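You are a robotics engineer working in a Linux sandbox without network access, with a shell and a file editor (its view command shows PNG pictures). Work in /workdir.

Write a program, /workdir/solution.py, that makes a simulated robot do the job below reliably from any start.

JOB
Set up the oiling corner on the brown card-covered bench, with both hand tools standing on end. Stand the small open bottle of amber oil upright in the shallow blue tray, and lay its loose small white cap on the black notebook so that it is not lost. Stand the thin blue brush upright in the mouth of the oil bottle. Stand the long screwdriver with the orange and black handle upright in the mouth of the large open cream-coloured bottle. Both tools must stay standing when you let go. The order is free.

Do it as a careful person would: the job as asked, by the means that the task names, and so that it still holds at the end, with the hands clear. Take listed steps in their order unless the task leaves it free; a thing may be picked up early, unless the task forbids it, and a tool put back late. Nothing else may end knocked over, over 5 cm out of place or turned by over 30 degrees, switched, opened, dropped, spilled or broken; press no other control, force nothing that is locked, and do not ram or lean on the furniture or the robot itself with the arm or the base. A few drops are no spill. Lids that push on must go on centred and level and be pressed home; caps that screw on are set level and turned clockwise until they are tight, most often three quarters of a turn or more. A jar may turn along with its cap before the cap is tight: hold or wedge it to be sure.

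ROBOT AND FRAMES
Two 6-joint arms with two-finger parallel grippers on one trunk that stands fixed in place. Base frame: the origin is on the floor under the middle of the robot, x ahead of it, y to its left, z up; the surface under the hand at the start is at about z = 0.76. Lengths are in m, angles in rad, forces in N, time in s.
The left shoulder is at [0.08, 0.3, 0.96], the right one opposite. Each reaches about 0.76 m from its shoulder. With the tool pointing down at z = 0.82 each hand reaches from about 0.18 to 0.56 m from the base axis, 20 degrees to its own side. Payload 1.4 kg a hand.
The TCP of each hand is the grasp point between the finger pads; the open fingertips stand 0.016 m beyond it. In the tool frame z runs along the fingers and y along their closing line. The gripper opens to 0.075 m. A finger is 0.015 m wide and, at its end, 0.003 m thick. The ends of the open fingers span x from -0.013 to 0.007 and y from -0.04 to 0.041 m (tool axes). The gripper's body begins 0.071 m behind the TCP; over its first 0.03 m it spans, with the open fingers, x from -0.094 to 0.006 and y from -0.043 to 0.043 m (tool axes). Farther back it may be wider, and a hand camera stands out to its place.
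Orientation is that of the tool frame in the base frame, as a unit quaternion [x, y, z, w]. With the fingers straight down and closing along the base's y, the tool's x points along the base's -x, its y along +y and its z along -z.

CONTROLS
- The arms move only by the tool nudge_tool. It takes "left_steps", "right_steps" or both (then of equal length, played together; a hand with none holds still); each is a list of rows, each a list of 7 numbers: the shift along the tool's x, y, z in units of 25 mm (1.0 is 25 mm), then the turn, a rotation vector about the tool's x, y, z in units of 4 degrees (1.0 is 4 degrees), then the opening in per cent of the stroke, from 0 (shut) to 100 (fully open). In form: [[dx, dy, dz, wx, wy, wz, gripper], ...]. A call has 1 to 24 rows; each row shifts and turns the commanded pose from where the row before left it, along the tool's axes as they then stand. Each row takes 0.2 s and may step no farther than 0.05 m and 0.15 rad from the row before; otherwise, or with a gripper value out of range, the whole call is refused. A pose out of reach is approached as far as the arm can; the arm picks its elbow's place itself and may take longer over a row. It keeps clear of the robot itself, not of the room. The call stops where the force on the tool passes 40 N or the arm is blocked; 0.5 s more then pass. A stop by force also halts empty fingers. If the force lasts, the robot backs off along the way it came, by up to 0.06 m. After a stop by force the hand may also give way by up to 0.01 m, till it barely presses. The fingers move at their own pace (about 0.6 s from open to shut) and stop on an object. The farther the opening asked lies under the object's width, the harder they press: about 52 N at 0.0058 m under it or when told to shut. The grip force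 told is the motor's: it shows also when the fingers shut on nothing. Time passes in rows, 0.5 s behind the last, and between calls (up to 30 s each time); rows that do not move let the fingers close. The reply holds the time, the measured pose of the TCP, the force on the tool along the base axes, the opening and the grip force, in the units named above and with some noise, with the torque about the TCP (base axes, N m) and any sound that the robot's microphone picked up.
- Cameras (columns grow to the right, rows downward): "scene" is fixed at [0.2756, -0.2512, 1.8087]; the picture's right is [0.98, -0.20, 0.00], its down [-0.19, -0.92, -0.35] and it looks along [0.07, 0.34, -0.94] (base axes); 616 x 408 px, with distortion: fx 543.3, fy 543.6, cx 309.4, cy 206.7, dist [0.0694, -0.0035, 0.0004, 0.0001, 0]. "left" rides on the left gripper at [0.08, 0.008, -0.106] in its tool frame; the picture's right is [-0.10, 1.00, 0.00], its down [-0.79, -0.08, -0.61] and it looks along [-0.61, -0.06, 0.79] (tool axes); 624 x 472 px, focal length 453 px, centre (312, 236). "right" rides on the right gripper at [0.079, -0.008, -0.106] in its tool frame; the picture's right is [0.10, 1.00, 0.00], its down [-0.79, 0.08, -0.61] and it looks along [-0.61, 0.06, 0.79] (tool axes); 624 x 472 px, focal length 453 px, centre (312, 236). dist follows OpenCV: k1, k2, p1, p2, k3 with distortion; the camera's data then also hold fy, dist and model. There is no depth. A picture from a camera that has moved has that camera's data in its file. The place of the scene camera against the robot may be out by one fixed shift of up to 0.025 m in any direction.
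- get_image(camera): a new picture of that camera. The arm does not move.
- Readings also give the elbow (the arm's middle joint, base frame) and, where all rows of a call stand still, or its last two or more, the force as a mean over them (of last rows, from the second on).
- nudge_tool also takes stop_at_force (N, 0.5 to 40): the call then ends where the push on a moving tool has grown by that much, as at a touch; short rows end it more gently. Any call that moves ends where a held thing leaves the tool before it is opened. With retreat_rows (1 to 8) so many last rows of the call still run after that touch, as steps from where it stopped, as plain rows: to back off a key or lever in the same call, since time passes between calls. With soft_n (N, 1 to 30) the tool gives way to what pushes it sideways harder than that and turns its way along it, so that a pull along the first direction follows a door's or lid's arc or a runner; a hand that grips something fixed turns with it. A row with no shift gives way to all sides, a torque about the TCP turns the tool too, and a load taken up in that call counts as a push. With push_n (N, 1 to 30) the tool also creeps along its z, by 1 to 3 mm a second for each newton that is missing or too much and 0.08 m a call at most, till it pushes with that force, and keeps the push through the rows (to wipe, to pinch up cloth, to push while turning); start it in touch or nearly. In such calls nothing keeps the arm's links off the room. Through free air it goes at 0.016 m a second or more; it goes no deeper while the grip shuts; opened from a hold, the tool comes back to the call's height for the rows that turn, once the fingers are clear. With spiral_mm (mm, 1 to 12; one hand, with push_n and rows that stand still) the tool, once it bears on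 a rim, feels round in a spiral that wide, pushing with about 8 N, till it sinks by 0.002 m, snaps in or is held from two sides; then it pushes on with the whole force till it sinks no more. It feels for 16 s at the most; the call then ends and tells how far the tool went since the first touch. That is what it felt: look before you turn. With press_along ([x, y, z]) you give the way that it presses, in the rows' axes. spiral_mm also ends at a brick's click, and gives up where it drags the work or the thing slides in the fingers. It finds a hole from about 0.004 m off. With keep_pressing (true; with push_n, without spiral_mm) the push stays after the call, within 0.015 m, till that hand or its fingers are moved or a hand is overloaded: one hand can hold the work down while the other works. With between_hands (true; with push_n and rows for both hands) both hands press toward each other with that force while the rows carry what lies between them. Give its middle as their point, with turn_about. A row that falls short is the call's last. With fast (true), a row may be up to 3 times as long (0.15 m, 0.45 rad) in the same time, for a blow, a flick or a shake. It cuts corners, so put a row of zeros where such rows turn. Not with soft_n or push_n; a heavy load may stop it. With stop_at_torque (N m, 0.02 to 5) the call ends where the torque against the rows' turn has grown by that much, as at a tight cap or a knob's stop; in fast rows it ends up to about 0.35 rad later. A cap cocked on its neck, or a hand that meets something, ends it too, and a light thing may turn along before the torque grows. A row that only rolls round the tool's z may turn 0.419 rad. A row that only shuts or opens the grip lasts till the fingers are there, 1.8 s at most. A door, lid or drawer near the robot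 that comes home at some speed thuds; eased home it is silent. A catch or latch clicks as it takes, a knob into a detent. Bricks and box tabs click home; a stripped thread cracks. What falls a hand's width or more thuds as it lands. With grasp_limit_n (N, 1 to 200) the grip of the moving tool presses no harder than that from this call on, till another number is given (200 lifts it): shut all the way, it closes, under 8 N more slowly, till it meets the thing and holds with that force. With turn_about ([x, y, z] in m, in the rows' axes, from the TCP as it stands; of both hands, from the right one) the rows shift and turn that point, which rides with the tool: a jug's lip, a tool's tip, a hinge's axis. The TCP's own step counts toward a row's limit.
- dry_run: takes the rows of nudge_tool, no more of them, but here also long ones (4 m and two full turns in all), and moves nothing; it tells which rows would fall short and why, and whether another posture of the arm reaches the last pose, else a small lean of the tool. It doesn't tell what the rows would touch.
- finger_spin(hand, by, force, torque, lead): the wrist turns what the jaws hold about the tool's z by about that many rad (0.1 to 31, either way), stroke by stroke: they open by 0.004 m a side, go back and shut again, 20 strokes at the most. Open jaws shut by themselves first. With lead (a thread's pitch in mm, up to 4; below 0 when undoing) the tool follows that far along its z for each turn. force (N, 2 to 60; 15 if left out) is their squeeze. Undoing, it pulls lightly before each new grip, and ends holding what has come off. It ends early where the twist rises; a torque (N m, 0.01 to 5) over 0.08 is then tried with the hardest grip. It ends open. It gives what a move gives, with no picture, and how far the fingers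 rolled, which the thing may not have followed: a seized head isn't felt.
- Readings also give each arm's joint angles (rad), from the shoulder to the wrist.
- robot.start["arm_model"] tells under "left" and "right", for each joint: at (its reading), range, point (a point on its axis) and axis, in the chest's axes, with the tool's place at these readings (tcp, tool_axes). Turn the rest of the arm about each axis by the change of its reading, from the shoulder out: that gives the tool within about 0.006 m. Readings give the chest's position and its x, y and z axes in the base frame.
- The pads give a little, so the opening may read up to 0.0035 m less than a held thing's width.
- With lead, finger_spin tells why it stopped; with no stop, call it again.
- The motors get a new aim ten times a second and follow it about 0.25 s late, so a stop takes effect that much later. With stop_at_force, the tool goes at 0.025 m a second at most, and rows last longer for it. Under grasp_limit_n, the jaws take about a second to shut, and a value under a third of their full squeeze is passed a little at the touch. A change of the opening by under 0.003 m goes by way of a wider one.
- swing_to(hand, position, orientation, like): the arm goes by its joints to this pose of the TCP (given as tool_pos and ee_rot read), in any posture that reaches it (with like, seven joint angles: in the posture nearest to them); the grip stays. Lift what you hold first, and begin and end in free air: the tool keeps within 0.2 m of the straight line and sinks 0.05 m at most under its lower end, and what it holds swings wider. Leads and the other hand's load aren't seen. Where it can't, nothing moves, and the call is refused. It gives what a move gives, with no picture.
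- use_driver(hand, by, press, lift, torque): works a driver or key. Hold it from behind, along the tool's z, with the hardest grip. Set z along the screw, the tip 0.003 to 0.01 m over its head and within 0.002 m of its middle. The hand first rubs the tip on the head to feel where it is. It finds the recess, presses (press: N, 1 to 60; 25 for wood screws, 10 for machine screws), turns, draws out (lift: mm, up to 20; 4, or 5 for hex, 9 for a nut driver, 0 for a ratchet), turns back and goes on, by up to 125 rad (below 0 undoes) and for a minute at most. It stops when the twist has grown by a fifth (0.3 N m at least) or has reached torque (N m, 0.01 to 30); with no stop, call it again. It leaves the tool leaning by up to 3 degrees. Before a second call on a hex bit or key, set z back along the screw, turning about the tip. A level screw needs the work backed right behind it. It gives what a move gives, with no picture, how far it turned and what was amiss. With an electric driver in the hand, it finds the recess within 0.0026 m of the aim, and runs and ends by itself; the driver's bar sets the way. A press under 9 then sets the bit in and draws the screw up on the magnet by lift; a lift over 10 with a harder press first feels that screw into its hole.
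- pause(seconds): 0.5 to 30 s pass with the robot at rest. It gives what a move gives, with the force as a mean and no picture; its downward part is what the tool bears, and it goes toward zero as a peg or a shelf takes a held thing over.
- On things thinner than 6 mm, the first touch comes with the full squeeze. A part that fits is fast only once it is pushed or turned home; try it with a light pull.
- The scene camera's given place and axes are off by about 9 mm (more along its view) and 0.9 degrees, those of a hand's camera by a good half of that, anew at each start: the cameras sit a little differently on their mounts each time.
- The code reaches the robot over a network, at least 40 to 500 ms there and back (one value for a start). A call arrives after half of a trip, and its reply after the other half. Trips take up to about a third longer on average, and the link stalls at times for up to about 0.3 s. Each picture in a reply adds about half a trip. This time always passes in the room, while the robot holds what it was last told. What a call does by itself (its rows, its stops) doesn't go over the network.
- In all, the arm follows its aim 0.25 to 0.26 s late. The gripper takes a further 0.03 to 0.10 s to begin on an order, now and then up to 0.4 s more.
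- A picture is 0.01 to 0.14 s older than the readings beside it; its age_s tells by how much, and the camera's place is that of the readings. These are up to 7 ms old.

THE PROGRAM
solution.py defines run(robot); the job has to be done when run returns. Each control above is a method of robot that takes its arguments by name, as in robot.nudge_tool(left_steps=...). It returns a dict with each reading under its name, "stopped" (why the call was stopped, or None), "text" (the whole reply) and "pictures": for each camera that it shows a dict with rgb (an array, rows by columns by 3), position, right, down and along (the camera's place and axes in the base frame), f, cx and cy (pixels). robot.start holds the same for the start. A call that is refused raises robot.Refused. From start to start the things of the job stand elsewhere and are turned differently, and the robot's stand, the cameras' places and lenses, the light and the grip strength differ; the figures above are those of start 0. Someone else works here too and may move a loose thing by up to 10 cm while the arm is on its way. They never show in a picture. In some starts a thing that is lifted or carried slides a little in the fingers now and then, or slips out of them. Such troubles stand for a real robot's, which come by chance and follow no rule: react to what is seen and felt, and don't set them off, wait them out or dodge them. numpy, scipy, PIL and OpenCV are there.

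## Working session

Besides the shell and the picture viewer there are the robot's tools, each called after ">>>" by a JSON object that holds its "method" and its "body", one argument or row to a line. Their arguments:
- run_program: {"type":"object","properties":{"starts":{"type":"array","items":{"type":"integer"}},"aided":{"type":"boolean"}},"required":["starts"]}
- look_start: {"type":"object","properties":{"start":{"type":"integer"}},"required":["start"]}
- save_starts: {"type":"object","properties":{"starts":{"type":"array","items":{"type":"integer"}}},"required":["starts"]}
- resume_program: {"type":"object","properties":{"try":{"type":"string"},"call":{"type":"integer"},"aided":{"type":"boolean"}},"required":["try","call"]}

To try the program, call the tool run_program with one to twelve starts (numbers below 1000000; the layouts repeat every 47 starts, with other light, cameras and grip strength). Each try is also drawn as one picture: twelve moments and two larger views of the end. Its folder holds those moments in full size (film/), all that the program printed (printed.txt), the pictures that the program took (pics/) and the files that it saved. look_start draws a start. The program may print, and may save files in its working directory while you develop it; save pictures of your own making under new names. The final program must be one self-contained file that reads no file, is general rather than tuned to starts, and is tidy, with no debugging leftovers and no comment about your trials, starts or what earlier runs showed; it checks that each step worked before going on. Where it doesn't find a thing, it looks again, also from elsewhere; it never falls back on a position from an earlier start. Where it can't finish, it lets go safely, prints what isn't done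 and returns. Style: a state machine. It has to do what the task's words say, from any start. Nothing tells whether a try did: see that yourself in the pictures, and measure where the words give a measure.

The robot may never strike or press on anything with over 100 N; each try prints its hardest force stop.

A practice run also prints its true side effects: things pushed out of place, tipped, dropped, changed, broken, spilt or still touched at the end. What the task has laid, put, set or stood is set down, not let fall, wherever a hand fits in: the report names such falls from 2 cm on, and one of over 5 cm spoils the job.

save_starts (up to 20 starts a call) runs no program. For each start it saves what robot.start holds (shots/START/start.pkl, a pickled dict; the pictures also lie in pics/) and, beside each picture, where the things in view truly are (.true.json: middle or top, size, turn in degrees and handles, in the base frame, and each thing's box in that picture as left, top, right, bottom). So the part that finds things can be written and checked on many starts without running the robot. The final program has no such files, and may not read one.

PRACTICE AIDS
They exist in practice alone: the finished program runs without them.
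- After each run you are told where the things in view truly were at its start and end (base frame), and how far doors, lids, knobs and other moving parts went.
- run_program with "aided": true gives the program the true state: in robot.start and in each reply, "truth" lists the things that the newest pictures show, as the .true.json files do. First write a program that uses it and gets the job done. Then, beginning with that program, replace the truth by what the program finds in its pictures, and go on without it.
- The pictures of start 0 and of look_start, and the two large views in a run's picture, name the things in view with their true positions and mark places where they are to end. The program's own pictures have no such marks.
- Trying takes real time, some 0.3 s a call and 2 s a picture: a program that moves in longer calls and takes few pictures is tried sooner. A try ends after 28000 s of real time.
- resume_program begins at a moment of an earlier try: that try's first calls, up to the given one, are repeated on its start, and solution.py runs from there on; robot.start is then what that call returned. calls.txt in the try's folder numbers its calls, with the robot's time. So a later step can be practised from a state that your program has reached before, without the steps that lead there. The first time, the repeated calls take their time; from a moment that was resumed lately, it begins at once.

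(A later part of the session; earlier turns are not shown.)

View /workdir/viz/ends035.png

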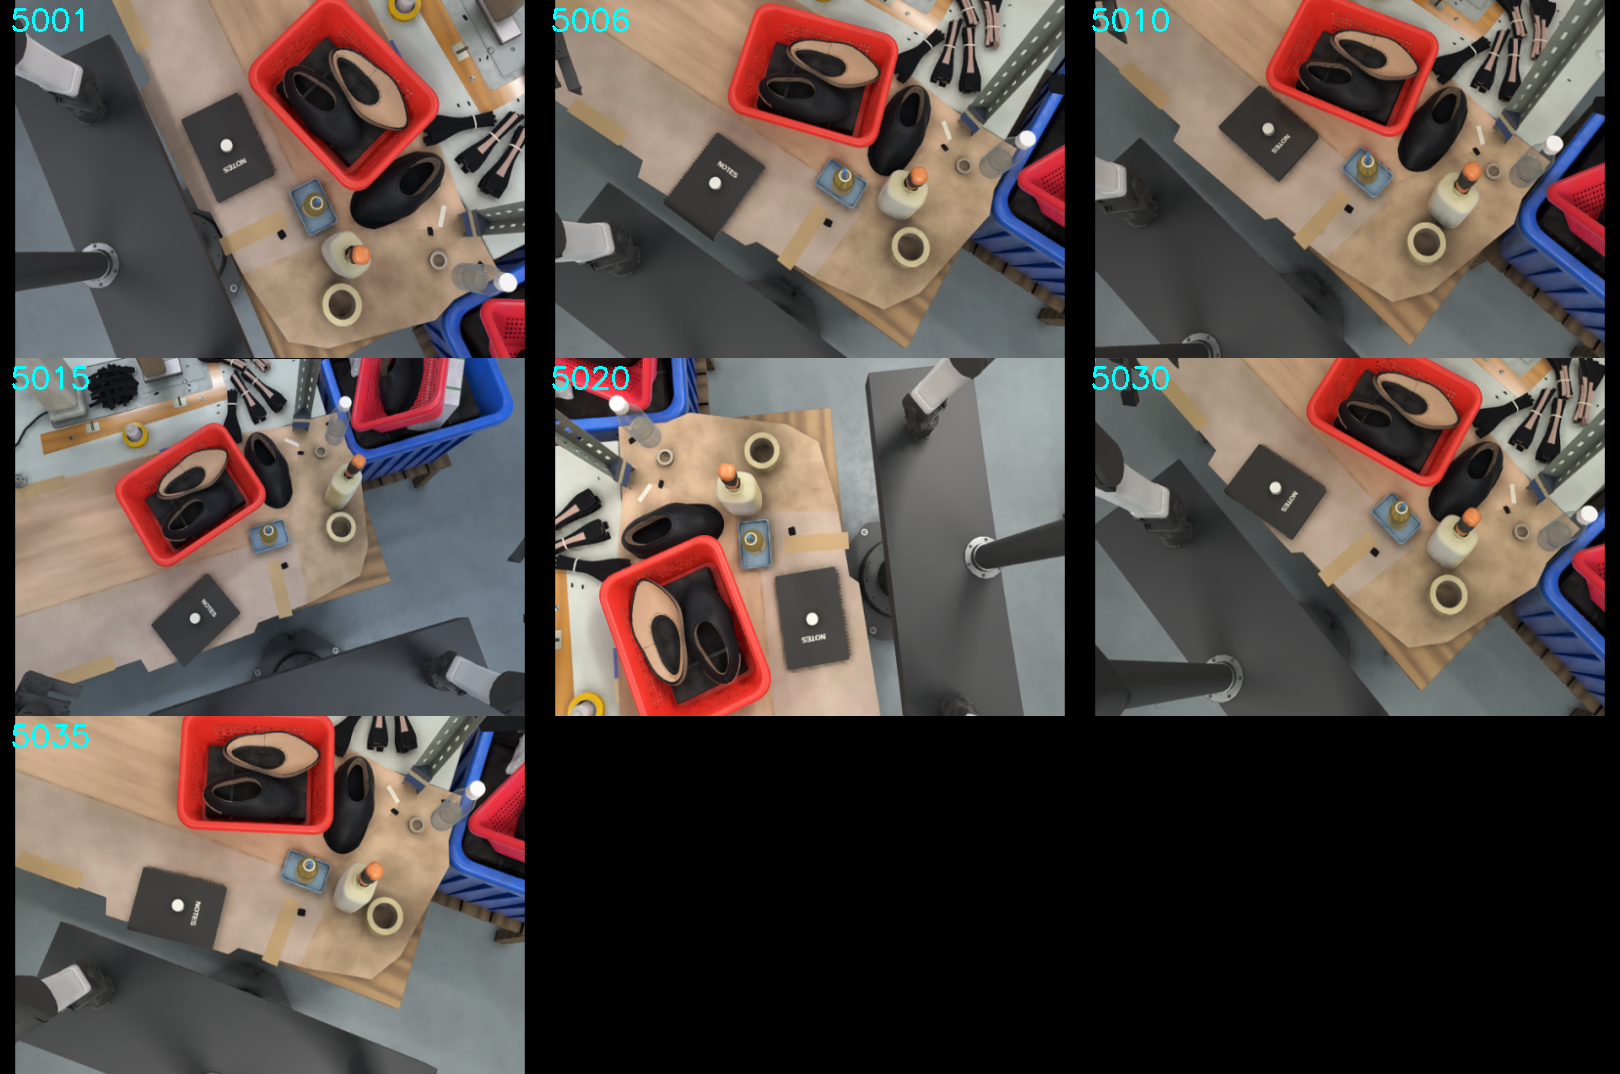

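```bash
cd /workdir; for d in runs/034_start4* runs/035_start5*; do cmp -s solution.py $d/solution.py && echo -n "same " || echo -n "DIFF($d) "; done; echo; grep -c "open(\|pickle\|truth" solution.py; tail -4 solution.py
```

```text
same same same same same same same same same same same same same same 
0


def run(robot):
    Job(robot).run()
```

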